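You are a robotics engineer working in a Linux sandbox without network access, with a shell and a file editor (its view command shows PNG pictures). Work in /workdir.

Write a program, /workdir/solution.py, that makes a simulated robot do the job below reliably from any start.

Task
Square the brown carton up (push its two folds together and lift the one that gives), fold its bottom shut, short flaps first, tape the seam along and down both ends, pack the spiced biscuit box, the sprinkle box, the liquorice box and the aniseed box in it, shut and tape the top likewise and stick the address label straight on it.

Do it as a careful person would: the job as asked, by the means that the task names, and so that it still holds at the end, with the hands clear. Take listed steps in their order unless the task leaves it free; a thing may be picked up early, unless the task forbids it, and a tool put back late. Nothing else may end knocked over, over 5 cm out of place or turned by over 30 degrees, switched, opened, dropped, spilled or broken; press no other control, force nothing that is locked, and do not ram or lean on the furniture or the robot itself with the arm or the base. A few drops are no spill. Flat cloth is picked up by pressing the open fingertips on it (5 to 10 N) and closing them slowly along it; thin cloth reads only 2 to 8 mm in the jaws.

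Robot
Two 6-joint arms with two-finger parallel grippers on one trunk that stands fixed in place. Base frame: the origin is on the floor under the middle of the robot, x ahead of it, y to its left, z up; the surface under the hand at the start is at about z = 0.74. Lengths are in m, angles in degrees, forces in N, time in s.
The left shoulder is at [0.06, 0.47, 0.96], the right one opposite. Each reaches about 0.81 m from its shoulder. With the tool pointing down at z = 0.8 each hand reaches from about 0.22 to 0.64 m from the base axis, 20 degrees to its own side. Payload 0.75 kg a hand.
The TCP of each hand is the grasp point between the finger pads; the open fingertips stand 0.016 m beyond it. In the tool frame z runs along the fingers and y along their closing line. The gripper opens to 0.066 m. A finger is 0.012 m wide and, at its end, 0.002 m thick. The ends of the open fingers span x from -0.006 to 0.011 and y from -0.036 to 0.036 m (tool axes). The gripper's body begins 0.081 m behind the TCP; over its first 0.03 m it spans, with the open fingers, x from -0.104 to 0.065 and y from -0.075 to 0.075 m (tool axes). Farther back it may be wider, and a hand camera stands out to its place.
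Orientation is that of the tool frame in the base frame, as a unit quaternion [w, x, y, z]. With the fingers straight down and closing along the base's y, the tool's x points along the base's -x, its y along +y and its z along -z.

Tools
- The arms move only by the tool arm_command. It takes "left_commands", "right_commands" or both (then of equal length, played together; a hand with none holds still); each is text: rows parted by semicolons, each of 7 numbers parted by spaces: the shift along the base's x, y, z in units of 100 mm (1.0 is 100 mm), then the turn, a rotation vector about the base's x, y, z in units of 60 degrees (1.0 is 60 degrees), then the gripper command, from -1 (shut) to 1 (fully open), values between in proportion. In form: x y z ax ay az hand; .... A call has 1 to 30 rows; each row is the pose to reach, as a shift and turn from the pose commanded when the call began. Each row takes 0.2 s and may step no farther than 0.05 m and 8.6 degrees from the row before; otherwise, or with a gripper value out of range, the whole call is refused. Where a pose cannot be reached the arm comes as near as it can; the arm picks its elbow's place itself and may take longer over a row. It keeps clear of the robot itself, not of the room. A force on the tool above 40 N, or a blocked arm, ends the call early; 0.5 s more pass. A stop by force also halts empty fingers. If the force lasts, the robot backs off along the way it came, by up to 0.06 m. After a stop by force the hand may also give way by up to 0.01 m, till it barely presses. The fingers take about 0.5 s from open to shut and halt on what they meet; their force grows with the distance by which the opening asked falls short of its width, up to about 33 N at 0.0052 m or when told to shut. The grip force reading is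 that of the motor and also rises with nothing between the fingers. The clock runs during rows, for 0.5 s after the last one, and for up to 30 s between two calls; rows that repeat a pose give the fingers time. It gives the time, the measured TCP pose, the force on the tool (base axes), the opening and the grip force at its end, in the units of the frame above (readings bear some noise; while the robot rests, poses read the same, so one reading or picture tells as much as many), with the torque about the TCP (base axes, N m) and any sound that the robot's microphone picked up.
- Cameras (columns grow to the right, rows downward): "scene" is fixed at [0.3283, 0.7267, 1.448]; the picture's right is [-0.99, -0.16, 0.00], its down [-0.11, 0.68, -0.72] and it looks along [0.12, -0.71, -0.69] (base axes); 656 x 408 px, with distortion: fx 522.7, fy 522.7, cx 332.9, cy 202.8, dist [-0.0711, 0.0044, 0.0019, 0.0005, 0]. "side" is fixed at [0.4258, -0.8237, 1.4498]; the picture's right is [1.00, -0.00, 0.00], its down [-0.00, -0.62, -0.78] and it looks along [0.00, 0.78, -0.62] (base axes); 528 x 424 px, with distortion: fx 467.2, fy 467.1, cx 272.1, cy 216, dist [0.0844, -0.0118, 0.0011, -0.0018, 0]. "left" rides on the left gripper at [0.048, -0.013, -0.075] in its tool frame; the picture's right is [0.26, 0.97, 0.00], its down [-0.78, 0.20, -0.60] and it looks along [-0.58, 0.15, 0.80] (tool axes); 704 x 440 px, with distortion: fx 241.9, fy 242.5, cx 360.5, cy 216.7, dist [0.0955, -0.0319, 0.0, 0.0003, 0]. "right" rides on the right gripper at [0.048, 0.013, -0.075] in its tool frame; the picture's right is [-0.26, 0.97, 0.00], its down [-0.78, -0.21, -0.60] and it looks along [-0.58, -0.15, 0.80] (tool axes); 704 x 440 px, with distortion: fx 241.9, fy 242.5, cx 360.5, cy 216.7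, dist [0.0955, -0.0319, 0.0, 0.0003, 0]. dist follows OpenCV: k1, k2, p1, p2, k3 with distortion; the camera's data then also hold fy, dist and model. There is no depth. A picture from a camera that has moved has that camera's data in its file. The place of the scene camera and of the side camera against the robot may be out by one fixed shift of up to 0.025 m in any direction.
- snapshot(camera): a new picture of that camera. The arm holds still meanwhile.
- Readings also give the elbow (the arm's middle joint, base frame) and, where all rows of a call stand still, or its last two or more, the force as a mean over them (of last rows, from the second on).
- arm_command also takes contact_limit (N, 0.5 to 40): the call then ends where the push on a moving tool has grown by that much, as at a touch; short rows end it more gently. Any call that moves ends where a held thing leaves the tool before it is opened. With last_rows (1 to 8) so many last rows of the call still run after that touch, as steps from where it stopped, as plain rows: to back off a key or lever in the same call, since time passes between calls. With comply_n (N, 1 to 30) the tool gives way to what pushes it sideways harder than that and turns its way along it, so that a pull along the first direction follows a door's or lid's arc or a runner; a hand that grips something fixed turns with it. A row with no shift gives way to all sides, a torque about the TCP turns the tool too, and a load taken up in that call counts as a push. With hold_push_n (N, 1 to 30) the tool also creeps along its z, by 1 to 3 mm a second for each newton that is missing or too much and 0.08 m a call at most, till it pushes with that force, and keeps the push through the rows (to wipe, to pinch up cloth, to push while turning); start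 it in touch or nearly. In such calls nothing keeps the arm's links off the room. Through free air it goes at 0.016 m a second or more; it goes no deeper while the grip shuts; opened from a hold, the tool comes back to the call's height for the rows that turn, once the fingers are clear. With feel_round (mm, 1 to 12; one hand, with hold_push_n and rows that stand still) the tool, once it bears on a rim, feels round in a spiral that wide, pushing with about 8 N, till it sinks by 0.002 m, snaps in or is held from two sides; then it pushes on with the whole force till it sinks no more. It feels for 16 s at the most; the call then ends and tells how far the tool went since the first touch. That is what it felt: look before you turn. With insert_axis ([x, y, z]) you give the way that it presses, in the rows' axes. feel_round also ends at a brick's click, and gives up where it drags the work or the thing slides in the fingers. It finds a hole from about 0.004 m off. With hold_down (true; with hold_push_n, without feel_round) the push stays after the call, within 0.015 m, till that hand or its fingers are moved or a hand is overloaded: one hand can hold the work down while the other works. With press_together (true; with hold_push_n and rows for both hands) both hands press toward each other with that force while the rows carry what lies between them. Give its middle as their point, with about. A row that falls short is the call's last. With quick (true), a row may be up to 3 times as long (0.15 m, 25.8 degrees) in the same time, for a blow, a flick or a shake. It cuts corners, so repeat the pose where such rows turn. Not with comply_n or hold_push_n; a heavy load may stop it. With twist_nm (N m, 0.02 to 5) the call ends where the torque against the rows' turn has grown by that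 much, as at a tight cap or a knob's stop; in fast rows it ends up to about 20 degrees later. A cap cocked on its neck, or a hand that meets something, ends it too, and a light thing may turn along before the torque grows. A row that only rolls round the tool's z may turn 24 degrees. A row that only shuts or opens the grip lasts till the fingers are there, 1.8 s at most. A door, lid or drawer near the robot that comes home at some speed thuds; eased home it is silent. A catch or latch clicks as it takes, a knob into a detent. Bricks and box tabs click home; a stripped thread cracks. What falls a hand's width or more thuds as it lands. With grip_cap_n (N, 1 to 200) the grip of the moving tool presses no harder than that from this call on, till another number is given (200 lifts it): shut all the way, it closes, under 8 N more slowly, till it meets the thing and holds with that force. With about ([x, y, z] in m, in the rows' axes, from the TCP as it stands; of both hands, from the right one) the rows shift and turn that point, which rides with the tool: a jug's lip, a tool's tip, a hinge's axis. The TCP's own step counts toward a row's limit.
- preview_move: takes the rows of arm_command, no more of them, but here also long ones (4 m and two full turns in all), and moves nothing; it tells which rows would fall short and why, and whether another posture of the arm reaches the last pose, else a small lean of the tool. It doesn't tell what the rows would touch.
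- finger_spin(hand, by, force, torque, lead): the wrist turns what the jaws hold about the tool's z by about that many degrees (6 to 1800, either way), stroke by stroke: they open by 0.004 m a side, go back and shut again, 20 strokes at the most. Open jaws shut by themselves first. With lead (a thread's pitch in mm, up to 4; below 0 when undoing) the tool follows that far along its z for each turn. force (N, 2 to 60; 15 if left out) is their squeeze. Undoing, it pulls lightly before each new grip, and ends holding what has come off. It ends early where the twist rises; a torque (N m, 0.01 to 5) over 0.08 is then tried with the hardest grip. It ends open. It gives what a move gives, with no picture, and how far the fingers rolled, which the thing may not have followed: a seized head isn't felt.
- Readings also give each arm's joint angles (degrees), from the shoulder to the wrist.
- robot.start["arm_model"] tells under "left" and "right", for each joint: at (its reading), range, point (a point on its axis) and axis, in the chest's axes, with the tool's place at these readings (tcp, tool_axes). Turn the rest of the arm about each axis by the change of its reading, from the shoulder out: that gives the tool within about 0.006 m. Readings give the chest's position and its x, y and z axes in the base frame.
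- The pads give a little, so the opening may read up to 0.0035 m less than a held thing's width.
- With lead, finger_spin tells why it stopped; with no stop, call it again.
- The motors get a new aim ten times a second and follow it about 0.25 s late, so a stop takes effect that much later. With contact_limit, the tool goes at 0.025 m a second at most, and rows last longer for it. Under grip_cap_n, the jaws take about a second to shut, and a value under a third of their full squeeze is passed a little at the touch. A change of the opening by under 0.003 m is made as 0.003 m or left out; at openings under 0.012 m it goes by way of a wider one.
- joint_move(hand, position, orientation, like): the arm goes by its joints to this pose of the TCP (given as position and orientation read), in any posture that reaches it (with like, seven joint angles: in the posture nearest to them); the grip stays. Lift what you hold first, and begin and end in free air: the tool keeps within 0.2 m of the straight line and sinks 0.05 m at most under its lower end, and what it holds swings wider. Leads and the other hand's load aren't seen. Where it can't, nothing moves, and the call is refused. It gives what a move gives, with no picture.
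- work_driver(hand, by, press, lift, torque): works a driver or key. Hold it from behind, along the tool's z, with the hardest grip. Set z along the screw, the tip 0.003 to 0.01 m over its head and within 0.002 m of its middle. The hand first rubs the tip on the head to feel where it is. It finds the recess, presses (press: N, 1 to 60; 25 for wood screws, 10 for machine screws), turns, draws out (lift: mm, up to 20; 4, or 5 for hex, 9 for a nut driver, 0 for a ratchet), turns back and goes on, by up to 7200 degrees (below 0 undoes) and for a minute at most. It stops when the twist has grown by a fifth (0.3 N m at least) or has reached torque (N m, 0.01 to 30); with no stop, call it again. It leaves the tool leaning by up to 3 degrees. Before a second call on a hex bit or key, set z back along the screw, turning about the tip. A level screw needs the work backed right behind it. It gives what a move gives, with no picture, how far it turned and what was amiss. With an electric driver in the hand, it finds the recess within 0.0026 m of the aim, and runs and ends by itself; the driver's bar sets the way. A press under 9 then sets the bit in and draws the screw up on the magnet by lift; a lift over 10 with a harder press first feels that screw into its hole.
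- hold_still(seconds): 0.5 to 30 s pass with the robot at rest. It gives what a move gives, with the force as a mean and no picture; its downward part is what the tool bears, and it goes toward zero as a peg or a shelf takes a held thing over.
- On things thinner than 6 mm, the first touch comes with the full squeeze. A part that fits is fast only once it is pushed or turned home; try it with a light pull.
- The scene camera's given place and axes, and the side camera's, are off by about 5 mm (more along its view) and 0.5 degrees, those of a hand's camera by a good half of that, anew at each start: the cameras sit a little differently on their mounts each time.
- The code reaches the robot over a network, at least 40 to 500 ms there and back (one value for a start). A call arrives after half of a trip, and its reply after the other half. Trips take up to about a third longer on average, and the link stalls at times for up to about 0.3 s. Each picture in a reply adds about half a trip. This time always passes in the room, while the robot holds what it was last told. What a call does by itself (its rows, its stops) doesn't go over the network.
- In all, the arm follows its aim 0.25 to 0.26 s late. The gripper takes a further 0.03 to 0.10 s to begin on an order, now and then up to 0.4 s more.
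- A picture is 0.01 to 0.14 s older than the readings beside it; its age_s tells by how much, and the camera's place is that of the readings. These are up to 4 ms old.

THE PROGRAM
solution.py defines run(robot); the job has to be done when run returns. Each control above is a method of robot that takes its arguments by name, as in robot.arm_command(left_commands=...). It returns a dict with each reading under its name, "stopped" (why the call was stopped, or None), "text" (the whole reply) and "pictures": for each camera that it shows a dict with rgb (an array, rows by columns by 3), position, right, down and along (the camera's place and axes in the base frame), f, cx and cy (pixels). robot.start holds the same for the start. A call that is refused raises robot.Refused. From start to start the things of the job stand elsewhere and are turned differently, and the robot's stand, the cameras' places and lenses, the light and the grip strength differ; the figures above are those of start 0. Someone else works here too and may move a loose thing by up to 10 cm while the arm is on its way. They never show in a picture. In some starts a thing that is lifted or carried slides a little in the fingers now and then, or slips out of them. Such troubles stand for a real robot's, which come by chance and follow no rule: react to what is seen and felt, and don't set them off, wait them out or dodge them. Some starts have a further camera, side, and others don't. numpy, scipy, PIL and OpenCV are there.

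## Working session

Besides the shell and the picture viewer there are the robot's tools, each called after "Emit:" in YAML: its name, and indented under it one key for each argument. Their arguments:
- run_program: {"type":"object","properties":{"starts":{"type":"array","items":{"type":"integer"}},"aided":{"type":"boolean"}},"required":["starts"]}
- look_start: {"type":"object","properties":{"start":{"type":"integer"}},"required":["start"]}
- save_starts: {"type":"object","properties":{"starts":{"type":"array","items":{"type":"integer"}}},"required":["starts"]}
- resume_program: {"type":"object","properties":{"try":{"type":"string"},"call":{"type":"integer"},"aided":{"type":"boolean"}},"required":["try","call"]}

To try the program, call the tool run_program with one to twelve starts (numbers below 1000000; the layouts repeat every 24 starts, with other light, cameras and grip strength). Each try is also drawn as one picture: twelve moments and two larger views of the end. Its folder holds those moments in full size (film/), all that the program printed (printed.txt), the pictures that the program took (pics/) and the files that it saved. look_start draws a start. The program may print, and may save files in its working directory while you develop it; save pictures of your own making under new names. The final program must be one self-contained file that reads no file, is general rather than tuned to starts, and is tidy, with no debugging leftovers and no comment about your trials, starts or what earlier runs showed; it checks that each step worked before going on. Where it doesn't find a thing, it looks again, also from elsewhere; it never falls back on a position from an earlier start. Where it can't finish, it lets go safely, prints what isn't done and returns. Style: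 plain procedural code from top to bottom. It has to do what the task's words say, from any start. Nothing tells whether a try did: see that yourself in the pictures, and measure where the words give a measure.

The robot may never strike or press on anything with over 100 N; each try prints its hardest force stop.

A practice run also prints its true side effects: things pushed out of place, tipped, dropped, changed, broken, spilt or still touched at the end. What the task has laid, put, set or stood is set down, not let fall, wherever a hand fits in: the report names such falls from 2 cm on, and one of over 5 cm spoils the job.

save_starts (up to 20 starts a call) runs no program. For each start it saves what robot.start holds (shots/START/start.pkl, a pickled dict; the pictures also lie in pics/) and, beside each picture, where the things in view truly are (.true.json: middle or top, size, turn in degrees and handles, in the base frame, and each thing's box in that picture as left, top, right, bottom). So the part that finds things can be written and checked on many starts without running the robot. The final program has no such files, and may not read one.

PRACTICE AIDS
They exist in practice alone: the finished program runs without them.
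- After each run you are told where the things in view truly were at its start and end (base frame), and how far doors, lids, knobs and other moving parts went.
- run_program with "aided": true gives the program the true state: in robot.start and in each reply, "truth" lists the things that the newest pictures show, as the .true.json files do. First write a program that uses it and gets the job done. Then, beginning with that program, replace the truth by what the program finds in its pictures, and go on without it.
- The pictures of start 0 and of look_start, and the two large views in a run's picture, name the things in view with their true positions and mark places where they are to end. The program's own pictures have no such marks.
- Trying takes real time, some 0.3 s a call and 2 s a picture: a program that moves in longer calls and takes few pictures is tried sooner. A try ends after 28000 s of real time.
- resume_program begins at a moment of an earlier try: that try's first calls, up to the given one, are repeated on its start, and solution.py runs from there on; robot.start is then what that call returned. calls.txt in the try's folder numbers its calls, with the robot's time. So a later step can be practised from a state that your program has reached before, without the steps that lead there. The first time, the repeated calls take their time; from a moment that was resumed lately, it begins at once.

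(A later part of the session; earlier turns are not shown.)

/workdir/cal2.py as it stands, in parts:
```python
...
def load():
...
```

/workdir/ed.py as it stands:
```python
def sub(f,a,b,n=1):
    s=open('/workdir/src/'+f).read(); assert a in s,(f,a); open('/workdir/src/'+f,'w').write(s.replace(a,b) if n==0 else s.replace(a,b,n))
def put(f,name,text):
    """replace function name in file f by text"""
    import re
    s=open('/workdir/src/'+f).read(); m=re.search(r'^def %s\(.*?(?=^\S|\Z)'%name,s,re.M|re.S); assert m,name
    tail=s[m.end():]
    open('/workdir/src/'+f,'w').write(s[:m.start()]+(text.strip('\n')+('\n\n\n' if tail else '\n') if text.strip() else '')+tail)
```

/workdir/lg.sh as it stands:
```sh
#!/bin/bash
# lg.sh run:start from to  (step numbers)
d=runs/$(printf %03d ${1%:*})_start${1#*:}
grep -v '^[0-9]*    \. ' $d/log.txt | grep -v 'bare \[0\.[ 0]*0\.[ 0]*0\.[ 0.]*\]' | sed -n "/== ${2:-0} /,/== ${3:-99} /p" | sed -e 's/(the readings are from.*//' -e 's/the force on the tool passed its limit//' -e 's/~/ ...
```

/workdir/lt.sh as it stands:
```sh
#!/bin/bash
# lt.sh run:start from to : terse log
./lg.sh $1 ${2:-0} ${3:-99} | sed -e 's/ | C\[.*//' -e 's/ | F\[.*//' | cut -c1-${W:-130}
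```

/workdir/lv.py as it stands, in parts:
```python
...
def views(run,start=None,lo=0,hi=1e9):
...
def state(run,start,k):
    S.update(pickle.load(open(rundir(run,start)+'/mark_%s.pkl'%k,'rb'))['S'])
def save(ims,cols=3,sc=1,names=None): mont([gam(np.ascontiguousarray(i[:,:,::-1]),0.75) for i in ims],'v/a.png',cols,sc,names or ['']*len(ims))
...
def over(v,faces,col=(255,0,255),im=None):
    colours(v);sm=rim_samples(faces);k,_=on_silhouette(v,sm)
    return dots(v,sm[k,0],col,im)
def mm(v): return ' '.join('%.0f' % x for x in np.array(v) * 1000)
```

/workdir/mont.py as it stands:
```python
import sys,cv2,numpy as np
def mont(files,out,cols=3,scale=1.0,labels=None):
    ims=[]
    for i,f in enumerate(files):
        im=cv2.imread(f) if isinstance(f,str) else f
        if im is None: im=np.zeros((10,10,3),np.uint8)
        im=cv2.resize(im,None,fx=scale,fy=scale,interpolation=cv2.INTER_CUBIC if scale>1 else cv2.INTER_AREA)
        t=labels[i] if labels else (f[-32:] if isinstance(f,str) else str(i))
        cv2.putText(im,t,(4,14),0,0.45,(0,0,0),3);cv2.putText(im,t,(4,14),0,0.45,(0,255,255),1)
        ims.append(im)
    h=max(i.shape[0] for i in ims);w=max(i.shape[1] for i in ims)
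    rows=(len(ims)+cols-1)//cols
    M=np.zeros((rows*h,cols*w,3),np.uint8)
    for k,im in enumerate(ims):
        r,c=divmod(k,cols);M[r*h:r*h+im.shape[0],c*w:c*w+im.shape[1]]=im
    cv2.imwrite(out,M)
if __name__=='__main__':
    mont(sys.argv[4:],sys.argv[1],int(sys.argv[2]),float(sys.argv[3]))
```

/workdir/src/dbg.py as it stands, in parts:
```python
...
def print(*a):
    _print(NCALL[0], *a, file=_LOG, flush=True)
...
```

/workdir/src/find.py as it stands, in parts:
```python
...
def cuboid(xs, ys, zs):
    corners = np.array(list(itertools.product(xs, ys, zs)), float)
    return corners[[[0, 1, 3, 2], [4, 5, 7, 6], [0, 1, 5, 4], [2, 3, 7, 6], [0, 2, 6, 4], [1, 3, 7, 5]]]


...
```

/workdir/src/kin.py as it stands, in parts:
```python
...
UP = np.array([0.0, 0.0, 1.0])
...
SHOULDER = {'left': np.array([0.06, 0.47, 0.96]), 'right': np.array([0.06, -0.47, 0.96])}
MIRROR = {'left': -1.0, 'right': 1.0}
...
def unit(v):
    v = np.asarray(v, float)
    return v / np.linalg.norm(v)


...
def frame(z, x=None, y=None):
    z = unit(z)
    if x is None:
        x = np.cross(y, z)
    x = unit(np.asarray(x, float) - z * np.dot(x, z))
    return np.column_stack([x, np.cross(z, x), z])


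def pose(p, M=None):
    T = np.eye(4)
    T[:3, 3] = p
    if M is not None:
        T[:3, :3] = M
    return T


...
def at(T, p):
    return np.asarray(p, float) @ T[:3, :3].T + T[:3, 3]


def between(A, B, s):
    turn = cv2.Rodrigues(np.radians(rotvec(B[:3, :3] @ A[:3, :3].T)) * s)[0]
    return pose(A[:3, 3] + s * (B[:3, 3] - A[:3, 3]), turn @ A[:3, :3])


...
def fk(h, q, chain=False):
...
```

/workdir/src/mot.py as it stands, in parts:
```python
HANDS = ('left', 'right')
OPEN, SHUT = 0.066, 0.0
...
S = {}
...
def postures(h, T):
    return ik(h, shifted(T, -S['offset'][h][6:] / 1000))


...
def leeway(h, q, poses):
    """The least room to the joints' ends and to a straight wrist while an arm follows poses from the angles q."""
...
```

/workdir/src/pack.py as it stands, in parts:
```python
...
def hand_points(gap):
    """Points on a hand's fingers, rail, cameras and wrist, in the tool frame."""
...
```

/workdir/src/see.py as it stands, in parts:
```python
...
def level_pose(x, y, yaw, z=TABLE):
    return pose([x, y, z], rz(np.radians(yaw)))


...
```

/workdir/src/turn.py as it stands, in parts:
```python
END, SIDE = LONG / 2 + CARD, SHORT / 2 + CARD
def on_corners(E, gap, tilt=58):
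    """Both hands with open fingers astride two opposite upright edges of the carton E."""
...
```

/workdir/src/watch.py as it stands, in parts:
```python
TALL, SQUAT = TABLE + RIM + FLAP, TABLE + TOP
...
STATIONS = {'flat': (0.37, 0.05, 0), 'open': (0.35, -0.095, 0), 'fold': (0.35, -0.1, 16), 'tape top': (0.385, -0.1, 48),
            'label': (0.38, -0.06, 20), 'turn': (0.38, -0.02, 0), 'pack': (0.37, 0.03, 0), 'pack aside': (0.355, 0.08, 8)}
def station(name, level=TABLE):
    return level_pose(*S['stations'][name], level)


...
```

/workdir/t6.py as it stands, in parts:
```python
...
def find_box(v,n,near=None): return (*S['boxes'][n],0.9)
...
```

```bash
cd /workdir; for a in "4 8" "11 15" "15 15" "17 1"; do set -- $a; echo "--- $1"; W=200 ./lt.sh 121:$1 $2 | grep -v "watch q" | head -16; done; cat src/tape.py
```

```text
--- 4
184 == 8 tape the bottom t=348
190 caged
191 shoved
202 search tape gun 0.97
207 gun 0.98 1
211 grasp 21.6
214 TEXT right hand out of reach, approached as far as the arm can: row 29 (row 29: the arm would meet the robot's body; short by 0.005 m and 0.0 degrees) (array([38., 7., 152., -98., 27., -32.]), arr
218 gun 0.96 6
219 TEXT right hand out of reach, approached as far as the arm can: row 3 (row 3: the arm would meet the robot's body; short by 0.018 m and 1.0 degrees) (array([38., 6., 153., -98., 28., -31.]), array
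219 Trouble: a move was cut short: out of reach
235 search tape gun 0.99
236 TEXT right hand out of reach, approached as far as the arm can: row 21 (row 21: the arm would meet the robot's body; short by 0.008 m and 0.0 degrees) (array([38., 5., 153., -97., 28., -32.]), arr
240 gun 0.97 3
241 TEXT right hand out of reach, approached as far as the arm can: row 3 (row 3: the arm would meet the robot's body; short by 0.016 m and 0.0 degrees) (array([38., 5., 153., -97., 28., -32.]), array
241 Trouble: a move was cut short: out of reach
257 search tape gun 0.99
--- 11
521 == 15 tape the top t=881
527 bare [0. 0. 0. 0.015]
528 caged
529 MOVED since 528 spiced biscuit [0.416, 0.129, 0.767] [0.385, 0.034, 0.767] 90.0 145.0
529 MOVED since 528 liquorice box [0.421, 0.128, 0.802] [0.388, 0.037, 0.802] -88.0 -33.0
529 shoved
540 search tape gun 0.98
545 gun 0.30 377
545 Trouble: the tape gun is not where it was
561 search tape gun 0.97
566 gun 0.35 373
566 Trouble: the tape gun is not where it was
582 search tape gun 0.98
587 gun 0.30 378
587 Trouble: the tape gun is not where it was
603 search tape gun 0.97
--- 15
682 == 15 tape the top t=1145
690 caged
691 TEXT right hand out of reach, approached as far as the arm can: row 4 (row 4: the arm can't take that pose from this posture; short by 0.006 m and 2.0 degrees) (array([56., 21., 123., -2., 6., -5.
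691 MOVED since 690 spiced biscuit [0.408, 0.074, 0.767] [0.407, 0.06, 0.767] 90.0 97.0
691 MOVED since 690 liquorice box [0.412, 0.069, 0.802] [0.411, 0.055, 0.802] -90.0 -83.0
691 MOVED since 690 aniseed box [0.322, 0.044, 0.802] [0.325, 0.019, 0.802] -91.0 -84.0
691 Trouble: a move was cut short: out of reach
709 TEXT right hand out of reach, approached as far as the arm can: row 1 (row 1: the arm can't take that pose from this posture; short by 0.018 m and 2.0 degrees) (array([56., 16., 131., 140., 1., -1
709 Trouble: a move was cut short: out of reach
713 TEXT right hand out of reach, approached as far as the arm can: row 1 (row 1: the arm can't take that pose from this posture; short by 0.019 m and 3.0 degrees) (array([56., 17., 131., 140., 0., -1
728 TEXT right hand out of reach, approached as far as the arm can: row 1 (row 1: the arm can't take that pose from this posture; short by 0.024 m and 3.0 degrees) (array([55., 16., 133., 135., 2., -1
728 Trouble: a move was cut short: out of reach
732 TEXT right hand out of reach, approached as far as the arm can: row 1 (row 1: the arm can't take that pose from this posture; short by 0.017 m and 2.0 degrees) (array([55., 16., 132., 131., 1., -1
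747 TEXT right hand out of reach, approached as far as the arm can: row 1 (row 1: the arm can't take that pose from this posture; short by 0.024 m and 2.0 degrees) (array([56., 16., 133., 134., 2., -1
747 Trouble: a move was cut short: out of reach
751 TEXT right hand out of reach, approached as far as the arm can: row 1 (row 1: the arm can't take that pose from this posture; short by 0.016 m and 2.0 degrees) (array([56., 16., 132., 130., 1., -1
--- 17
36 == 1 make room round the spiced biscuit box t=52
41 box spiced biscuit box left 0.97 6
45 gripped 53.2 9.2
50 == 2 make room round the sprinkle box t=88
50 == 3 make room round the liquorice box t=88
50 == 4 make room round the aniseed box t=88
53 hook 45 4 -3 11
54 hooked 5 -4 11
60 search aniseed box 0.91
60 now 661 90 9
63 hook 45 3 -4 11
64 hooked 7 -3 10
70 search aniseed box 0.94
70 now 663 89 9
73 hook 45 3 -3 11
74 hooked 5 -1 10


ROLLER, ROLLER_RADIUS = np.array([0.143, -0.049, 0.0]), 0.012
ON_HANDLE = pose([-0.04, -0.016, -0.006], frame([0.616, 0, -0.788], x=[1, 0, 0]))
DROOPED, HANDLE = pose(ON_HANDLE[:3, 3], frame([0.77, 0, -0.64], x=[1, 0, 0])), 0.022
FROM_ABOVE = pose([-0.055, -0.016, -0.002], frame(-UP, x=[-1, 0, 0]))
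GUN_ALOFT = level_pose(0.48, -0.42, 0, 1.04) @ ON_HANDLE
PAST_END, LEG, STEEP, LOW = END + ROLLER_RADIUS, 0.075, 100, 25


def gun_at(E, across, along, height, angle):
    """The right hand, with the gun's roller at this place over the top of the carton E and its handle raised by an angle."""
    a = np.radians(angle)
    M = frame([-1, 0, 0], x=[0, -np.cos(a), -np.sin(a)])
    return E @ pose([across, along, TOP + height] - M @ ROLLER, M) @ S['held']


def roller(E, T):
    return at(inv(E) @ T @ inv(S['held']), ROLLER) - TOP * UP


def roll(E, along, height, angle, step=0.006):
    """Shifts the roller's aim and steers it on to the seam. Gives where it has got to and the torque on the hand."""
    aim = roller(E, S['aim']['right']) + [-0.6 * roller(E, tool('right'))[0], along, height]
    go({'right': gun_at(E, *aim, angle)}, step=step, turn=4, rest=1)
    st(aim)
    return (*roller(E, tool('right'))[1:], np.array(S['read']['right_ft_torque']) @ E[:3, 0])


def bear_on(E, way, angle, torque):
    """Moves the roller's aim in steps until the torque on the hand has passed a value."""
    for _ in range(10):
        along, height, now = roll(E, *way, angle)
        if now / torque > 1:
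            return along, height
    raise RuntimeError('the tape gun does not bear on the carton')


def on_both_flaps(E, height):
    M = leaning('left', 40)
    return E @ pose([0, 0.05, TOP + height] - M @ [0.008, 0, 0.016], M)


def on_top(E, height):
    """The left hand's shut fingertips on the far half of the carton's top, out of the gun's way."""
    M = rz(np.radians(-65)) @ leaning('left', 50)
    return E @ pose([0.06, 0.02, TOP + height] - M @ [0.008, 0, 0.016], M)


def hold_flaps(E):
    settle({'left': on_both_flaps(E, 0.07)})
    go({'left': on_both_flaps(E, 0.025)}, step=0.012, rest=1)
    go({'left_grip': 0.04, 'rows': 2})
    press_down('left', on_both_flaps(E, -0.01), 15)


def start_tape(E):
    """Presses the tape on the right end and rolls upward till it is heard to come off the roll. Gives the torque in free air."""
    start = np.array([-PAST_END - 0.012, -LEG - 0.004])
    for push in (0.7, 0.85, 1.0):
        go({'right': gun_at(E, 0, *start, STEEP)}, step=0.012, rest=1)
        for _ in range(2):
            free = roll(E, *(start - roller(E, tool('right'))[1:]), STEEP)[2]
        roll(E, 0.02, 0, STEEP)
        bear_on(E, (0.004, 0), STEEP, free - push)
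        roll(E, 0, 0.05, STEEP)
        if 'rip' in str(S['read'].get('heard')):
            break
    return free


def lay_tape(E):
    """Rolls the tape up the right end, along the seam and down the left end, and cuts it."""
    free = start_tape(E)
    y, z, torque = roll(E, 0, -0.006 - roller(E, tool('right'))[2], STEEP)
    for _ in range(8):
        if torque < free - 0.2 or z < 0.012:
            y, z, torque = roll(E, -0.001, 0.007, STEEP)
    roll(E, 0.008, 0, STEEP)
    roll(E, 0, -0.008, STEEP)
    y, top = bear_on(E, (0.002, -0.004), STEEP, free + 0.33)
    y, z, _ = roll(E, -0.04 - y, 0, STEEP)
    aside = shifted(on_top(E, 0.05), E[:3, :3] @ [0.03, 0.03, 0])
    go({'left': tool('left')}, {'left': on_both_flaps(E, 0.05)}, step=0.015)
    travel({'left': aside}, aside[2, 3], {'left': [on_top(E, 0)]}, left_grip=SHUT)
    y, z, _ = roll(E, 0.02 - y, 0, STEEP)
    y, z, _ = roll(E, 0.08 - y, 0, STEEP)
    roll(E, 0, 0.004, 60)
    roll(E, 0, 0.004, LOW)
    y, top = bear_on(E, (0.002, -0.004), LOW, free - 0.35)
    go({'left': on_top(E, 0.02)}, {'left': on_top(E, 0), 'step': 0.008}, rest=1)
    press_down('left', on_top(E, -0.01), 20)
    y, z, _ = roll(E, END - 0.015 - y, 0, LOW)
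    top = before = z
    for _ in range(14):
        if z > top - 0.014:
            before, (y, z, _) = z, roll(E, 0.004, min(z - before, 0), LOW)
    roll(E, -0.01, 0, LOW)
    y, z = bear_on(E, (-0.005, 0), LOW, free + 0.65)
    y, z, _ = roll(E, 0, (-LEG - z) / 2, LOW)
    roll(E, 0, -LEG - z, LOW)
    roll(E, 0.004, 0.022, LOW + 5)
    for angle in (38, 45, 52):
        roll(E, 0, 0.001, angle)
    roll(E, 0.04, 0.005, angle)
    go({'right': within_reach('right', gun_at(E, 0, PAST_END + 0.05, 0.05, angle))}, step=0.02)
    go({'left': tool('left')}, {'left': aside}, step=0.015)


def gun_points():
    """Points on the outside of the gun's roll and head."""
    rim = [HUB + 0.056 * rz(a)[:, 0] + z * UP for a in np.linspace(0, 2 * np.pi, 24) for z in (-0.029, 0, 0.029)]
    return np.vstack([rim, lattice((0.09, 0.155), (-0.06, -0.02), (-0.029, 0.029))])


def feeder():
    return shifted(S['label'], (TABLE - LABEL_LEVEL) * UP) @ pose([0.012, 0, 0]), (0.15, 0.12, LABEL_LEVEL - TABLE)


def before_grip(H, G):
    """The poses before a grip on the gun's handle: the hand comes down well behind the roll."""
    return [shifted(H, -0.012 * G[:3, 0] + rise * UP) for rise in (0.045, 0)]


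def on_handle(G):
    """The right hand on the handle of the lying gun, turned a little if that suits the wrist, and the joints' leeway there."""
    holds = [pose(at(G, ON_HANDLE[:3, 3]), rz(np.radians(turn)) @ (G @ ON_HANDLE)[:3, :3]) for turn in (0, 4, -4, 8, -8, 12, -12)]
    eases = [max([leeway('right', q, before_grip(H, G)[::-1]) for q in postures('right', H)], default=-1) for H in holds]
    return holds[np.minimum(eases, 5).argmax()], max(eases)


def handy_place(G):
    """The nearest free place for the gun at which the arm can take it with ease."""
    for x, y in sorted(itertools.product(np.arange(-8, 13) / 100, np.arange(-6, 3) / 100), key=lambda p: np.hypot(p[0], 2 * p[1])):
        place = shifted(G, [x, y, 0])
        points = at(place, gun_points())
        if (all(distance_to(o, points).min() > 0.012 for o in (feeder(), carton_solid(*S['maybe'][0])))
                and on_table([at(place, HUB)]) and on_handle(place)[1] > 4):
            return place
    raise RuntimeError('there is no place from which to take the tape gun')


def look_for_gun():
    """Finds the gun. If someone has moved it, it belongs where it lies now."""
    G = search('tape gun', find_gun, S['tape gun'][:3, 3])[0]
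    if np.linalg.norm((G - S['tape gun'])[:3, 3]) > 0.035:
        S['gun home'] = G
    S['tape gun'] = G


def grasp_gun(H):
    """Hovers over a pose on the gun's handle, looks again from there and grips it. Gives the pose of the grip."""
    hover, low = before_grip(H, S['tape gun'])
    travel({'right': hover}, 0.87, {'right': [low, H]}, right_grip=OPEN)
    G, quality = find_gun(look_round())
    dprint('gun %.2f %.0f' % (quality, 1000 * apart(G, S['tape gun'])))
    if quality < 0.6 or apart(G, S['tape gun']) > 0.03:
        raise RuntimeError('the tape gun is not where it was')
    H, S['tape gun'] = G @ inv(S['tape gun']) @ H, G
    hover, low = before_grip(H, G)
    go({'right': hover, 'right_grip': 0.05, 'rows': 2}, {'right': low}, step=0.015)
    grasp('right', H, HANDLE)
    return H


def slide_gun(goal):
    """Grips the lying gun from above and slides it over the table."""
    grasp_gun(S['tape gun'] @ FROM_ABOVE)
    go({'right': shifted(goal @ FROM_ABOVE, 0.002 * UP)}, step=0.01, turn=4, rest=1)
    S['tape gun'] = goal
    release('right', 0.06, 0.05)


def take_gun():
    """Takes the gun by its handle and lifts it. Where the arm would be cramped, it slides the gun away first."""
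    look_for_gun()
    if on_handle(S['tape gun'])[1] < 1.5:
        slide_gun(handy_place(S['tape gun']))
    H = S['gun grip'] = grasp_gun(on_handle(S['tape gun'])[0])
    S['carried']['right'] = {'width': HANDLE, 'points': at(inv(DROOPED), gun_points()), 'put back': return_gun}
    go({'right': shifted(H, 0.045 * UP)}, step=0.01, rest=2)
    travel({'right': GUN_ALOFT}, 0.87)
    check_grip('right', HANDLE)


def return_gun():
    H = S['gun grip']
    if apart(S['aim']['right'], H) > 0.1:
        travel({'right': GUN_ALOFT}, max(headroom() + 0.14, 1.1))
    travel({'right': shifted(H, 0.045 * UP)}, 0.87, {'right': [H]})
    go({'right': H}, step=0.007, rest=2)
    check_grip('right', HANDLE)
    go({'right_grip': 0.05, 'rows': 3}, {'right': shifted(H, 0.045 * UP)}, step=0.012)
    S['tape gun'] = H @ inv(ON_HANDLE)
    del S['carried']['right']
    travel({'right': GUN_ALOFT}, 0.87)


def put_gun_home():
    look_for_gun()
    dprint('gun off %.0f' % (1000 * apart(S['tape gun'], S['gun home'])))
    if apart(S['tape gun'], S['gun home']) < 0.03:
        return True
    slide_gun(S['gun home'])
    return False


def tape_cover(E):
    """Looks at both ends of the carton. Gives the share of the seam under tape and how far the tape runs down each end."""
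    middle = at(E, [0, 0, TOP - 0.02])
    travel({h: sighting(h, at(E, [0.17 if h == 'left' else -0.1, -0.3 * m, TOP + 0.17]), middle, 20) for h, m in MIRROR.items()}, headroom())
    views, along, down = [look(h) for h in HANDS], np.linspace(-0.11, 0.11, 23), np.arange(0.005, 0.046, 0.005)

    def taped(view, line):
        yellow = sample(colours(view)[1], project(view, at(E, np.array(line)[:, None] + np.outer([-0.012, 0.012, -0.055, 0.055], [1, 0, 0]))))
        return yellow[:, :2].min(1) - np.median(yellow[:, 2:]) > 0.15

    seam = np.max([taped(v, [(0, y, TOP) for y in along]) for v in views], 0).mean()
    return seam, [0.005 * taped(v, [(0, -MIRROR[v['camera']] * END, TOP - z) for z in down]).sum() for v in views]


def tape_seam(where):
    E = watch()[0]
    if S.get('taped') == where:
        seam, legs = tape_cover(E)
        dprint('cover %.2f %s' % (seam, mm(legs)))
        if seam > 0.9 and min(legs) > 0.022:
            return True
    if not bring_to(where, 0.02):
        return False
    take_gun()
    travel({'left': on_both_flaps(E, 0.07), 'right': gun_at(E, 0, -PAST_END - 0.03, 0.02, 95)}, 1.04, left_grip=OPEN)
    held, quality = gun_in_hand(look('right'))
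    dprint('held %.2f' % quality)
    S['held'] = held if quality > 0.6 else DROOPED
    check_carton()
    check_grip('right', HANDLE)
    hold_flaps(E)
    expect(E, 0, FOLDED, STRAIGHT if E[2, 3] == TALL else FOLDED)
    S['taped'] = where
    lay_tape(E)
    travel({'left': shifted(REST['left'], [0.1, 0.05, 0])}, headroom())
    check_grip('right', HANDLE)
    return_gun()
    return False
```

```bash
cd /workdir; cat src/turn.py; cat > t16.py <<'E'
from lv import *
rows=set()
for d in sorted(glob.glob('runs/1[012]*_start*')):
    try: A=pickle.load(open(d+'/views.pkl','rb'))
    except Exception: continue
    log=open(d+'/log.txt').read()
    for v in A:
        if v['camera']=='right' and v['q'][2]>146 and 'tape' in str(v['tag']):
            n=v['n'];bad=any(l.split()[0].isdigit() and n-3<=int(l.split()[0])<=n+8 and 'body' in l for l in log.split('\n') if l.strip())
            rows.add((d[5:],tuple(int(x) for x in (v['q']/2).round()*2),bad))
seen=set()
for r in sorted(rows):
    if (r[0],r[2]) not in seen: print(*r); seen.add((r[0],r[2]))
E
python3 t16.py; grep -h "robot's body" runs/1*/log.txt | sed 's/.*short by/short/' | cut -c1-90 | sort | uniq | awk 'NR%4==0' | head; sed -n 88,134p src/kin.py
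```

```text
END, SIDE = LONG / 2 + CARD, SHORT / 2 + CARD


def on_corners(E, gap, tilt=58):
    """Both hands with open fingers astride two opposite upright edges of the carton E."""
    goals, t = {}, np.radians(tilt)
    for h in HANDS:
        out = -MIRROR[h] * unit([1, 1, 0])
        M = frame(-out * np.cos(t) - UP * np.sin(t), x=-UP)
        corner = -MIRROR[h] * np.array([SIDE, END, 0]) + 0.005 * UP
        goals[h] = E @ pose(corner + out * (gap - OPEN / 2) - M @ [-0.003, 0, 0.016], M)
    return goals


def shove(E, goal):
    """Slides the carton from E to a goal."""
    way = [on_corners(between(E, goal, s), -0.003) for s in np.linspace(0, 1, 7)]
    travel(on_corners(E, 0.05), E[2, 3] + 0.15, {h: [s[h] for s in way] for h in HANDS}, left_grip=OPEN, right_grip=OPEN)
    settle(on_corners(E, 0.05), 0.003)
    check_carton()
    expect(goal, 0, *S['maybe'][0][1][4:].reshape(2, 4))
    go(on_corners(E, 0.015), dict(way[0], step=0.007), rest=1)
    dprint('caged')
    go(*way[1:], step=0.015, turn=6, rest=2)
    dprint('shoved')
    go(dict(on_corners(goal, 0.015), step=0.007), on_corners(goal, 0.05))


def pinching(F, tilt, gap):
    """Both hands with open fingertips end-on at the end walls of a carton, on the y axis of F."""
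    goals, t = {}, np.radians(tilt)
    for h in HANDS:
        M = frame(-OUT[h] * np.cos(t) - UP * np.sin(t), x=-UP)
        goals[h] = F @ pose(OUT[h] * (END + gap) - M @ [0, 0, 0.016], M)
    return goals


def rolled(place, angle, lift=0.0):
    """The carton over a place on the table, rolled by an angle from standing on its bottom."""
    M = ry(np.radians(angle))
    corners = np.array([(x, 0, z) for x in (-SIDE, SIDE) for z in (-TOP, RIM + FLAP)]) @ M.T
    return place @ pose([-corners[:, 0].mean(), 0, lift - corners[:, 2].min()], M)


def quarter_roll(start, end, first, last, point, outcome):
    """Pinches the carton at a point of its end walls and rolls it from one angle and place to another."""
    way = []
    for s in np.linspace(0, 1, 13):
        angle = first + (last - first) * np.clip(1.2 * s - 0.1, 0, 1)
        C = rolled(between(start, end, s), angle, np.interp(s, [0, 0.1, 0.85, 1], [0, 0.03, 0.03, -0.002]))
        way.append((C @ pose(point, ry(np.radians(-last))), np.interp(s, [0.5, 1], [0, 15])))
    stations = [pinching(*w, -0.018) for w in way]
    travel(pinching(*way[0], 0.03), 1.0, {h: [s[h] for s in stations] for h in HANDS}, left_grip=0.056, right_grip=0.056)
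    settle(pinching(*way[0], 0.03), 0.003)
    check_carton()
    expect(*outcome)
    go(pinching(*way[0], 0.01), dict(stations[0], step=0.007), rest=1)
    dprint('pinched')
    go(*stations[1:], step=0.015, turn=6, rest=2)
    dprint('carried')
    go(dict(pinching(way[-1][0], 20, 0.008), step=0.007), pinching(way[-1][0], 25, 0.035))


def bring_to(name, tolerance):
    """True if the upright carton stands at a station; else it is shoved there."""
    E = watch()[0]
    if apart(E, station(name, E[2, 3])) < tolerance:
        return True
    shove(E, station(name, E[2, 3]))
    return False


def turn_over():
    """Rolls the carton from its top flaps on to its side, and from there on to its taped bottom."""
    E, goal = watch()[0], station('pack')
    start = shifted(E, (TABLE - E[2, 3]) * UP)
    if E[2, 3] == TALL and bring_to('turn', 0.025):
        quarter_roll(start, goal, 180, 90, [-0.035, 0, -0.005], (goal @ pose([(TOP - RIM - FLAP) / 2, 0, 0]), 90, FOLDED, STRAIGHT))
    elif E[2, 3] == TABLE:
        quarter_roll(start @ pose([(RIM + FLAP - TOP) / 2, 0, 0]), goal, 90, 0, [-0.045, 0, 0.032], (station('pack', SQUAT), 0, STRAIGHT, FOLDED))
    return E[2, 3] == SQUAT
short 0.004 m and 0.0 degrees) (array([ 82.,  20., 107.,  -1.,  41.,  17.]), array([ 84., 
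short 0.005 m and 0.0 degrees) (array([ 38.,   7., 152., -98.,  27., -32.]), array([  37.,
short 0.007 m
short 0.008 m and 0.0 degrees) (array([ 38.,   5., 153., -96.,  27., -34.]), array([  38.,
short 0.009 m and 0.0 degrees) (array([ 38.,   5., 153., -98.,  28., -32.]), array([  38.,
short 0.011 m and 0.0 degrees) (array([ 39.,   5., 153., -96.,  28., -34.]), array([  38.,
short 0.013 m and 0.0 degrees) (array([ 44.,   2., 154.,  97., -34., 138.]), array([ 44., 
short 0.014 m and 0.0 degrees) (array([ 43.,   3., 154.,  95., -33., 139.]), array([ 44., 
short 0.015 m and 0.0 degrees) (array([ 39.,   5., 153., -96.,  27., -33.]), array([  38.,
short 0.016 m and 0.0 degrees) (array([ 38.,   5., 153., -97.,  27., -33.]), array([  38.,
    c, s = np.cos(a), np.sin(a)
    return np.array([[c, -s, 0], [s, c, 0], [0, 0, 1]])


TOOL_IN_FLANGE = np.array([[0, 0, 1.0], [0, 1, 0], [-1, 0, 0]])
UPPER_ARM = np.array([0.05955, 0, 0.3])
FOREARM, HAND = 0.3, 0.2


def fk(h, q, chain=False):
    m = MIRROR[h]
    a = np.radians(q)
    R2 = rz(m * a[0]) @ ry(a[1])
    elbow = SHOULDER[h] + R2 @ UPPER_ARM
    R3 = R2 @ ry(a[2] - np.pi / 2)
    wrist = elbow + R3[:, 0] * FOREARM
    R6 = R3 @ rx(m * a[3]) @ ry(a[4]) @ rx(m * a[5])
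    T = pose(wrist + R6[:, 0] * HAND, R6 @ TOOL_IN_FLANGE)
    return (T, elbow, wrist) if chain else T


def ik(h, T):
    """Joint solutions (elbow up, facing forward), the usual wrist posture first."""
    m = MIRROR[h]
    w = T[:3, 3] - T[:3, 2] * HAND - SHOULDER[h]
    d, r, l1 = np.linalg.norm(w), np.hypot(w[0], w[1]), np.linalg.norm(UPPER_ARM)
    if not 0.1 < d < l1 + FOREARM - 0.002:
        return []
    yaw = np.arctan2(w[1], w[0])
    rise = np.arctan2(w[2], r) + np.arccos((l1 * l1 + d * d - FOREARM ** 2) / (2 * l1 * d))
    q2 = np.arctan2(UPPER_ARM[2], UPPER_ARM[0]) - rise
    pitch = -np.arctan2(w[2] - l1 * np.sin(rise), r - l1 * np.cos(rise))
    W = (rz(yaw) @ ry(pitch)).T @ T[:3, :3] @ TOOL_IN_FLANGE.T
    out = []
    for s in (1, -1):
        q5 = s * np.arccos(np.clip(W[0, 0], -1, 1))
        q4 = np.arctan2(s * W[1, 0], -s * W[2, 0])
        q6 = np.arctan2(s * W[0, 1], s * W[0, 2])
        q = np.degrees([m * yaw, q2, pitch - q2 + np.pi / 2, m * q4, q5, m * q6])
        if np.all(q > JOINT_LO) and np.all(q < JOINT_HI):
            out.append(q)
    return out


def small_pose(x):
    """A pose from a shift in mm and a rotation vector in degrees."""
    return pose(np.asarray(x[:3]) / 1000, cv2.Rodrigues(np.radians(x[3:6]))[0])Traceback (most recent call last):
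  File "/workdir/t16.py", line 6, in <module>
    log=open(d+'/log.txt').read()
        ~~~~^^^^^^^^^^^^^^
FileNotFoundError: [Errno 2] No such file or directory: 'runs/100_start18/log.txt'
```

```bash
cd /workdir; sed -i "s/^    log=open(d+'\/log.txt').read()/    log=open(d+'\/log.txt').read() if os.path.exists(d+'\/log.txt') else ''/" t16.py; python3 t16.py; grep -H "robot's body" runs/1*/log.txt | grep -v "118_start9\|121_start4" | sed 's/TEXT.*short by/short/' | cut -c1-150 | head -5; grep -n "JOINT_LO\s*[,=]" src/kin.py; python3 - <<'E'
from lv import *
state(121,15,15)
E=level_pose(*S['maybe'][0][1][:3],SQUAT);goal=station('tape top',SQUAT)
print(S['maybe'][0][1][:3],S['stations'])
for h in HANDS:
  for s in np.linspace(0,1,7):
    print(h,postures(h,on_corners(between(E,goal,s),-0.003)[h])[0].round())
E
```

```text
103_start1 (20, 8, 154, -148, 20, -14) False
103_start2 (-2, 6, 154, -156, 20, -8) False
110_start0 (-10, 0, 162, -152, 26, -12) True
112_start0 (-8, 10, 148, -144, 20, -20) False
113_start0 (-4, 10, 150, -120, 24, -32) False
114_start0 (-2, 16, 148, -132, 30, -16) False
115_start0 (-4, 10, 150, -120, 24, -32) False
116_start0 (-4, 10, 150, -120, 24, -32) False
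117_start0 (-2, 8, 152, -120, 24, -30) False
118_start0 (-2, 8, 152, -120, 24, -30) False
118_start2 (2, 8, 152, -132, 22, -20) False
118_start4 (32, -14, 146, 44, 26, -68) False
118_start9 (38, 10, 148, 84, -30, 142) False
118_start9 (44, 2, 154, 96, -32, 138) True
121_start0 (-2, 8, 152, -120, 24, -30) False
121_start15 (36, 10, 150, -108, 30, -36) False
121_start20 (-22, 8, 152, 138, 22, 22) False
121_start4 (38, 4, 154, -96, 28, -34) True
121_start9 (38, 10, 148, -96, 28, -38) False
runs/110_start0/log.txt:216   short 0.016 m and 3.0 degrees) (array([ -10.,   -0.,  163., -152.,   26.,  -11.]), array([  -9.,    3.,  163., -157.,   
runs/110_start0/log.txt:221   short 0.013 m and 0.0 degrees) (array([ -10.,   -0.,  163., -152.,   26.,  -11.]), array([  -7.,   20.,  162., -163.,   
runs/110_start0/log.txt:225   short 0.01 m and 0.0 degrees) (array([ -10.,   -1.,  163., -150.,   25.,  -12.]), array([  -6.,  -16.,  166., -131.,   1
runs/110_start0/log.txt:226   short 0.033 m and 6.0 degrees) (array([ -10.,   -2.,  163., -150.,   25.,  -12.]), array([ 27.,  -9., 106.,   8.,  79., 
runs/110_start0/log.txt:229   short 0.004 m and 1.0 degrees) (array([ -10.,   -2.,  163., -150.,   25.,  -13.]), array([  -8.,   -2.,  163., -154.,   
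14:JOINT_LO = np.array([-175.0, -104.0, 2.0, -175.0, -105.0, -175.0])
[0.367 0.032 0.714] {'flat': array([0.37, 0.05, 0.  ]), 'open': array([ 0.35 , -0.095,  0.   ]), 'fold': array([ 0.35, -0.1 , 16.  ]), 'tape top': array([ 0.385, -0.1  , 48.   ]), 'label': array([ 0.38, -0.06, 20.  ]), 'turn': array([ 0.38, -0.02,  0.  ]), 'pack': array([0.37, 0.03, 0.  ]), 'pack aside': array([0.355, 0.08 , 8.   ]), 'tape bottom': array([ 0.385, -0.1  , 48.   ])}
left [  29.   46.   74.   32.   73. -118.]
left [  31.   43.   80.   35.   66. -113.]
left [  33.   40.   86.   38.   58. -107.]
left [  36.   37.   90.   41.   51. -101.]
left [ 40.  35.  94.  43.  43. -93.]
left [ 44.  34.  96.  44.  36. -84.]
left [ 49.  34.  97.  41.  29. -71.]
right [ 63.  23. 119. -50.  12.  64.]
right [ 55.  21. 123. -11.   5.  13.]
right [ 47.  20. 125.  60.   9. -72.]
right [ 39.  20. 124.  65.  17. -90.]
right [ 32.  21. 122.  60.  26. -98.]
right [  26.   23.  117.   54.   34. -104.]
right [  21.   27.  111.   49.   42. -109.]
```

```bash
cd /workdir; python3 - <<'E'
from lv import *
for tag,q in [('bad',(38,7,152,-98,27,-32)),('bad',(38,5,153,-97,28,-32)),('bad',(44,2,154,97,-34,138)),('bad',(-10,0,163,-152,26,-11)),('bad',(-10,-2,163,-150,25,-12)),('ok',(36,10,150,-108,30,-36)),('ok',(38,10,148,-96,28,-38)),('ok',(38,10,148,84,-30,142)),('ok',(20,8,154,-148,20,-14)),('ok',(-2,6,154,-156,20,-8)),('ok',(-22,8,152,138,22,22)),('?',(82,20,107,-1,41,17))]:
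    T,e,w=fk('right',np.array(q,float),True);P=at(T,hand_points(OPEN));i=P[:,0].argmin()
    print(tag,q,'tcp',mm(T[:3,3]),'wrist',mm(w),'minx',mm(P[i]),'r %.0f'%(1000*np.hypot(*(P-SHOULDER['right'])[:,:2].T).min()))
E
grep -H "82.,  20., 107" runs/1*/log.txt | cut -c1-60 | head -2; grep -n "clear_of_shoulder" -A6 src/flap.py src/stand.py src/see.py src/label.py | head -30
```

```text
bad (38, 7, 152, -98, 27, -32) tcp 335 -369 809 wrist 220 -345 970 minx 156 -343 850 r 155
bad (38, 5, 153, -97, 28, -32) tcp 334 -374 816 wrist 216 -348 976 minx 155 -344 854 r 150
bad (44, 2, 154, 97, -34, 138) tcp 315 -378 827 wrist 198 -337 984 minx 136 -341 863 r 146
bad (-10, 0, 163, -152, 26, -11) tcp 323 -558 824 wrist 205 -496 973 minx 152 -490 848 r 94
bad (-10, -2, 163, -150, 25, -12) tcp 323 -559 831 wrist 204 -495 978 minx 153 -488 853 r 95
ok (36, 10, 150, -108, 30, -36) tcp 360 -370 811 wrist 233 -345 963 minx 177 -369 842 r 155
ok (38, 10, 148, -96, 28, -38) tcp 353 -360 807 wrist 236 -333 967 minx 172 -340 847 r 172
ok (38, 10, 148, 84, -30, 142) tcp 356 -365 810 wrist 236 -333 967 minx 175 -342 846 r 172
ok (20, 8, 154, -148, 20, -14) tcp 361 -399 803 wrist 242 -404 963 minx 181 -380 844 r 130
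ok (-2, 6, 154, -156, 20, -8) tcp 375 -509 815 wrist 253 -477 970 minx 195 -474 847 r 136
ok (-22, 8, 152, 138, 22, 22) tcp 375 -543 812 wrist 249 -546 967 minx 193 -524 845 r 143
? (82, 20, 107, -1, 41, 17) tcp 123 -35 845 wrist 115 -76 1041 minx 41 -46 937 r 353
runs/121_start0/log.txt:588   TEXT right hand out of reach, 
src/see.py:187:def clear_of_shoulder(h, place):
src/see.py-188-    """The place's x, or as much more as keeps a hand there off the arm's own base."""
src/see.py-189-    return max(place[0], SHOULDER[h][0] + np.sqrt(max(0.29 ** 2 - (place[1] - SHOULDER[h][1]) ** 2, 0)))
src/see.py-190-
src/see.py-191-
src/see.py-192-def survey_poses(h, target, count):
src/see.py-193-    """Poses on a hand's own side whose camera sees the target, as unlike in their joints as may be."""
--
src/see.py:199:                place[0] = clear_of_shoulder(h, place)
src/see.py-200-                for roll in range(0, 360, 30):
src/see.py-201-                    for dip in (0, 20):
src/see.py-202-                        sight = frame(target - place - [0, 0, 0.05], x=rz(np.radians(roll))[:, 0]) @ rx(np.radians(-dip))
src/see.py-203-                        T = pose(place, sight @ LENS[h][:3, :3].T)
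src/see.py-204-                        q = posture(h, T)
src/see.py-205-                        if q is not None and 15 < q[4] < 112 and abs(q[3]) < 80 and abs(q[5]) < 120 and T[2, 2] < -0.35:
--
src/see.py:217:    place = [clear_of_shoulder(h, place), *place[1:]]
src/see.py-218-    for roll in range(0, 360, 15):
src/see.py-219-        sight = frame(np.subtract(target, place), x=rz(np.radians(roll))[:, 0]) @ rx(np.radians(-dip))
src/see.py-220-        T = pose(place, sight) @ inv(LENS[h])
src/see.py-221-        q = posture(h, T)
src/see.py-222-        if q is not None and 12 < q[4] < 115:
src/see.py-223-            best = min(best, (np.abs(q - usual).sum() + 200 * T[2, 2], roll, T))
```

```bash
cd /workdir; sed -n '/^5[4-9][0-9] \|^60[0-9] /p' runs/121_start0/log.txt | sed 's/| C\[/C[/' | cut -c1-140 | grep -v "   \. " | head -24; python3 - <<'E'
from lv import *
state(121,15,15)
for h in HANDS: S['offset'][h]=np.zeros(9)
def oc(E,h,tilt,up,gap=-0.003):
    t=np.radians(tilt);out=-MIRROR[h]*unit([1,1,0]);M=frame(-out*np.cos(t)-UP*np.sin(t),x=-UP)
    return E@pose(-MIRROR[h]*np.array([SIDE,END,0])+up*UP+out*(gap-OPEN/2)-M@[-0.003,0,0.016],M)
for sh in ([0,0,0],[0.04,0.04,0]):
  for a,b,l in (('pack','tape top',SQUAT),('pack','pack aside',SQUAT),('pack aside','tape top',SQUAT),('tape top','label',SQUAT),('fold','tape top',TALL),('tape top','turn',TALL)):
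    A,B=[level_pose(*np.add(STATIONS[n],sh),l) for n in (a,b)]
    o=[]
    for h in HANDS:
      for tilt,up in ((58,0.005),(58,0.03),(64,0.03),(68,0.03)):
        W=[oc(A,h,tilt,up,0.05)]+[oc(between(A,B,s),h,tilt,up) for s in np.linspace(0,1,7)]+[oc(B,h,tilt,up,0.05)]
        o.append('%3.0f'%max([leeway(h,q,W) for q in postures(h,W[0])],default=-9))
      o.append('|')
    print(sh[0],a,b,*o)
E
```

```text
541   watch q0.87 squat [388 34] y-0 a2 [ 1  1 -5  0] ERR 1 2 y0.2 C[474 37 792] y-90 t90 w88 L0 R0 F1 B1 F[ 6 -2  0][-4  0 -1]
547   box liquorice box left 0.45 265 C[474 37 792] y-90 t90 w88 L0 R0 F1 B1 F[1 0 3][-2  0 -1]
553   search liquorice box 0.88 C[474 37 792] y-90 t90 w88 L0 R0 F1 B1 F[ 5 -3  1][-2 -1  0]
553 Trouble: the liquorice box is not where it was
564   watch q0.87 squat [388 34] y-0 a2 [ 1  1 -6 -1] ERR 1 2 y0.1 C[474 37 792] y-90 t90 w88 L0 R0 F1 B1 F[-5  0 -2][-6 -1 -2]
566   inside 0.28 C[474 37 792] y-90 t90 w88 L0 R0 F1 B1 F[ 1 -2  2][-5 -1 -1]
571   watch q0.88 squat [388 34] y-0 a2 [ 1  1 -5 -1] ERR 1 2 y0.1 C[474 37 792] y-90 t90 w88 L0 R0 F1 B1 F[ 7 -1  0][-4  0  0]
576   bare [0.   0.   0.01 0.01] C[474 37 792] y-90 t90 w88 L0 R0 F1 B1 F[2 0 2][0 1 2]
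577   caged C[478 44 792] y-90 t90 w88 L1 R2 F1 B2 F[12  1 -3][ -9 -12   3]
578   MOVED since 577 sprinkle box [0.347, 0.083, 0.767] [0.312, 0.12, 0.767] -90.0 -80.0
578   shoved C[448 104 792] y-80 t90 w88 L2 R2 F2 B2 F[10  2 -4][ -5 -12   3]
584   watch q0.85 squat [362 85] y10 a2 [ 0  2 -5 -2] ERR 0 3 y0.7 C[447 104 792] y-80 t90 w88 L2 R1 F2 B1 F[6 0 1][-6 -2 -2]
585   TEXT right hand out of reach, approached as far as the arm can: row 17 (row 17: the arm would meet the robot's body; short by 0.008 m 
585 Trouble: a move was cut short: out of reach
588   TEXT right hand out of reach, approached as far as the arm can: row 2 (row 2: the arm would meet the robot's body; short by 0.004 m an
596   watch q0.84 squat [362 85] y10 a2 [ 0  2 -6 -1] ERR 0 3 y0.6 C[447 104 792] y-80 t90 w88 L2 R1 F2 B1 F[-5  0 -2][-5 -2 -2]
598   MOVED since 567 spiced biscuit [0.429, 0.076, 0.767] [0.396, 0.134, 0.767] -90.0 -79.0
598   inside 0.39 C[447 104 792] y-80 t90 w88 L2 R1 F2 B1 F[ 1 -2  2][-3 -1  0]
598 == 13 pack the aniseed box t=934
603   watch q0.84 squat [363 85] y10 a2 [ 0  2 -6  0] ERR 1 2 y0.5 C[447 104 792] y-80 t90 w88 L2 R1 F2 B1 F[ 6 -1  2][-5 -1 -1]
608   bare [0.   0.   0.   0.01] C[447 104 792] y-80 t90 w88 L2 R1 F2 B1 F[1 0 1][1 1 1]
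609   caged C[450 109 792] y-79 t90 w88 L2 R2 F2 B2 F[ 8  4 -3][ -9 -14   5]
0 pack tape top  20  22  24  26 |   4   9  19  24 |
0 pack pack aside  20  22  24  26 |   8  12  19  24 |
0 pack aside tape top  28  30  30  30 |   8  12  20  26 |
0 tape top label  27  30  30  30 |  15  17  20  23 |
0 fold tape top  30  30  30  30 |  10  13  17  20 |
0 tape top turn  18  18  21  22 |  18  24  30  30 |
0.04 pack tape top  14  17  20  22 |  11  15  23  29 |
0.04 pack pack aside  14  17  20  22 |  12  15  23  29 |
0.04 pack aside tape top  28  30  30  30 |  12  16  25  30 |
0.04 tape top label  25  28  28  28 |  16  19  23  27 |
0.04 fold tape top  30  30  30  30 |  21  23  28  30 |
0.04 tape top turn   9  -1  13  15 |  21  25  30  30 |
```

```bash
cd /workdir; python3 - <<'E'
from ed import *
put('turn.py','on_corners','''def on_corners(E, gap):
    """Both hands with open fingers astride two opposite upright edges of the carton E, leaning so that the wrists stay bent."""
    goals = {}
    for h, t, height in (('left', np.radians(58), 0.005), ('right', np.radians(64), 0.03)):
        out = -MIRROR[h] * unit([1, 1, 0])
        M = frame(-out * np.cos(t) - UP * np.sin(t), x=-UP)
        corner = -MIRROR[h] * np.array([SIDE, END, 0]) + height * UP
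        goals[h] = E @ pose(corner + out * (gap - OPEN / 2) - M @ [-0.003, 0, 0.016], M)
    return goals
''')
E
grep -n "on_corners" src/*.py | grep -v "^src/turn\|^src/e\|^src/x"; for d in runs/118_start[27] runs/121_start{0,9,11,15,18,20}; do echo $d $(grep -E "inside|== 1[0-3]" $d/log.txt | awk '{if($2=="==")printf "| "; else printf "%s ",$3}'); done; cat > t16.py <<'E'
from lv import *
state(121,0,12)
V=views(121,0,530,600)
print([(v['n'],v['camera']) for v in V if v['camera']=='left'])
ims=[v['rgb'] for v in V if v['n'] in (536,566,598)]
W=[v for v in V if 549<=v['n']<=553]
B,size,q=find_box(W,'liquorice box');print(B[:3,3],q,size)
B,size,q=find_box(W,'liquorice box',level_pose(0.2,0.1,0));print(B[:3,3],q,size)
faces=cuboid(*(size[:, None] * [[-0.5, 0.5], [-0.5, 0.5], [0, 1]]))
ims+=[over(v,at(B,faces)) for v in W if v['camera']!='right']
save(ims,3,0.7)
E
python3 t16.py
```

```text
runs/118_start2 | 0.58 | 0.73 | 0.53 | 0.57
runs/118_start7 | 0.58 | 0.69 | 0.17 0.23 0.22 0.18 0.20 0.56 | 0.52
runs/121_start0 | 0.58 | 0.72 | 0.29 0.29 0.28 0.39 | 0.00 0.55
runs/121_start9 | 0.56 | 0.79 | 0.59 | 0.00 0.52
runs/121_start11 | 0.58 | 0.61 | 0.38 | 0.47
runs/121_start15 | 0.57 | 0.76 | 0.21 0.18 0.48 | 0.45
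runs/121_start18 | 0.57 | 0.60 | 0.47 | 0.54
runs/121_start20 | 0.64 | 0.56 | 0.38 | 0.53
[(531, 'left'), (536, 'left'), (538, 'left'), (544, 'left'), (550, 'left'), (561, 'left'), (566, 'left'), (568, 'left'), (573, 'left'), (581, 'left'), (593, 'left'), (598, 'left'), (600, 'left')]
[ 0.125 -0.075  0.74 ] 0.875 [0.075 0.05  0.03 ]
[0.119 0.199 0.74 ] 0.8305084745762712 [0.075 0.05  0.03 ]
```

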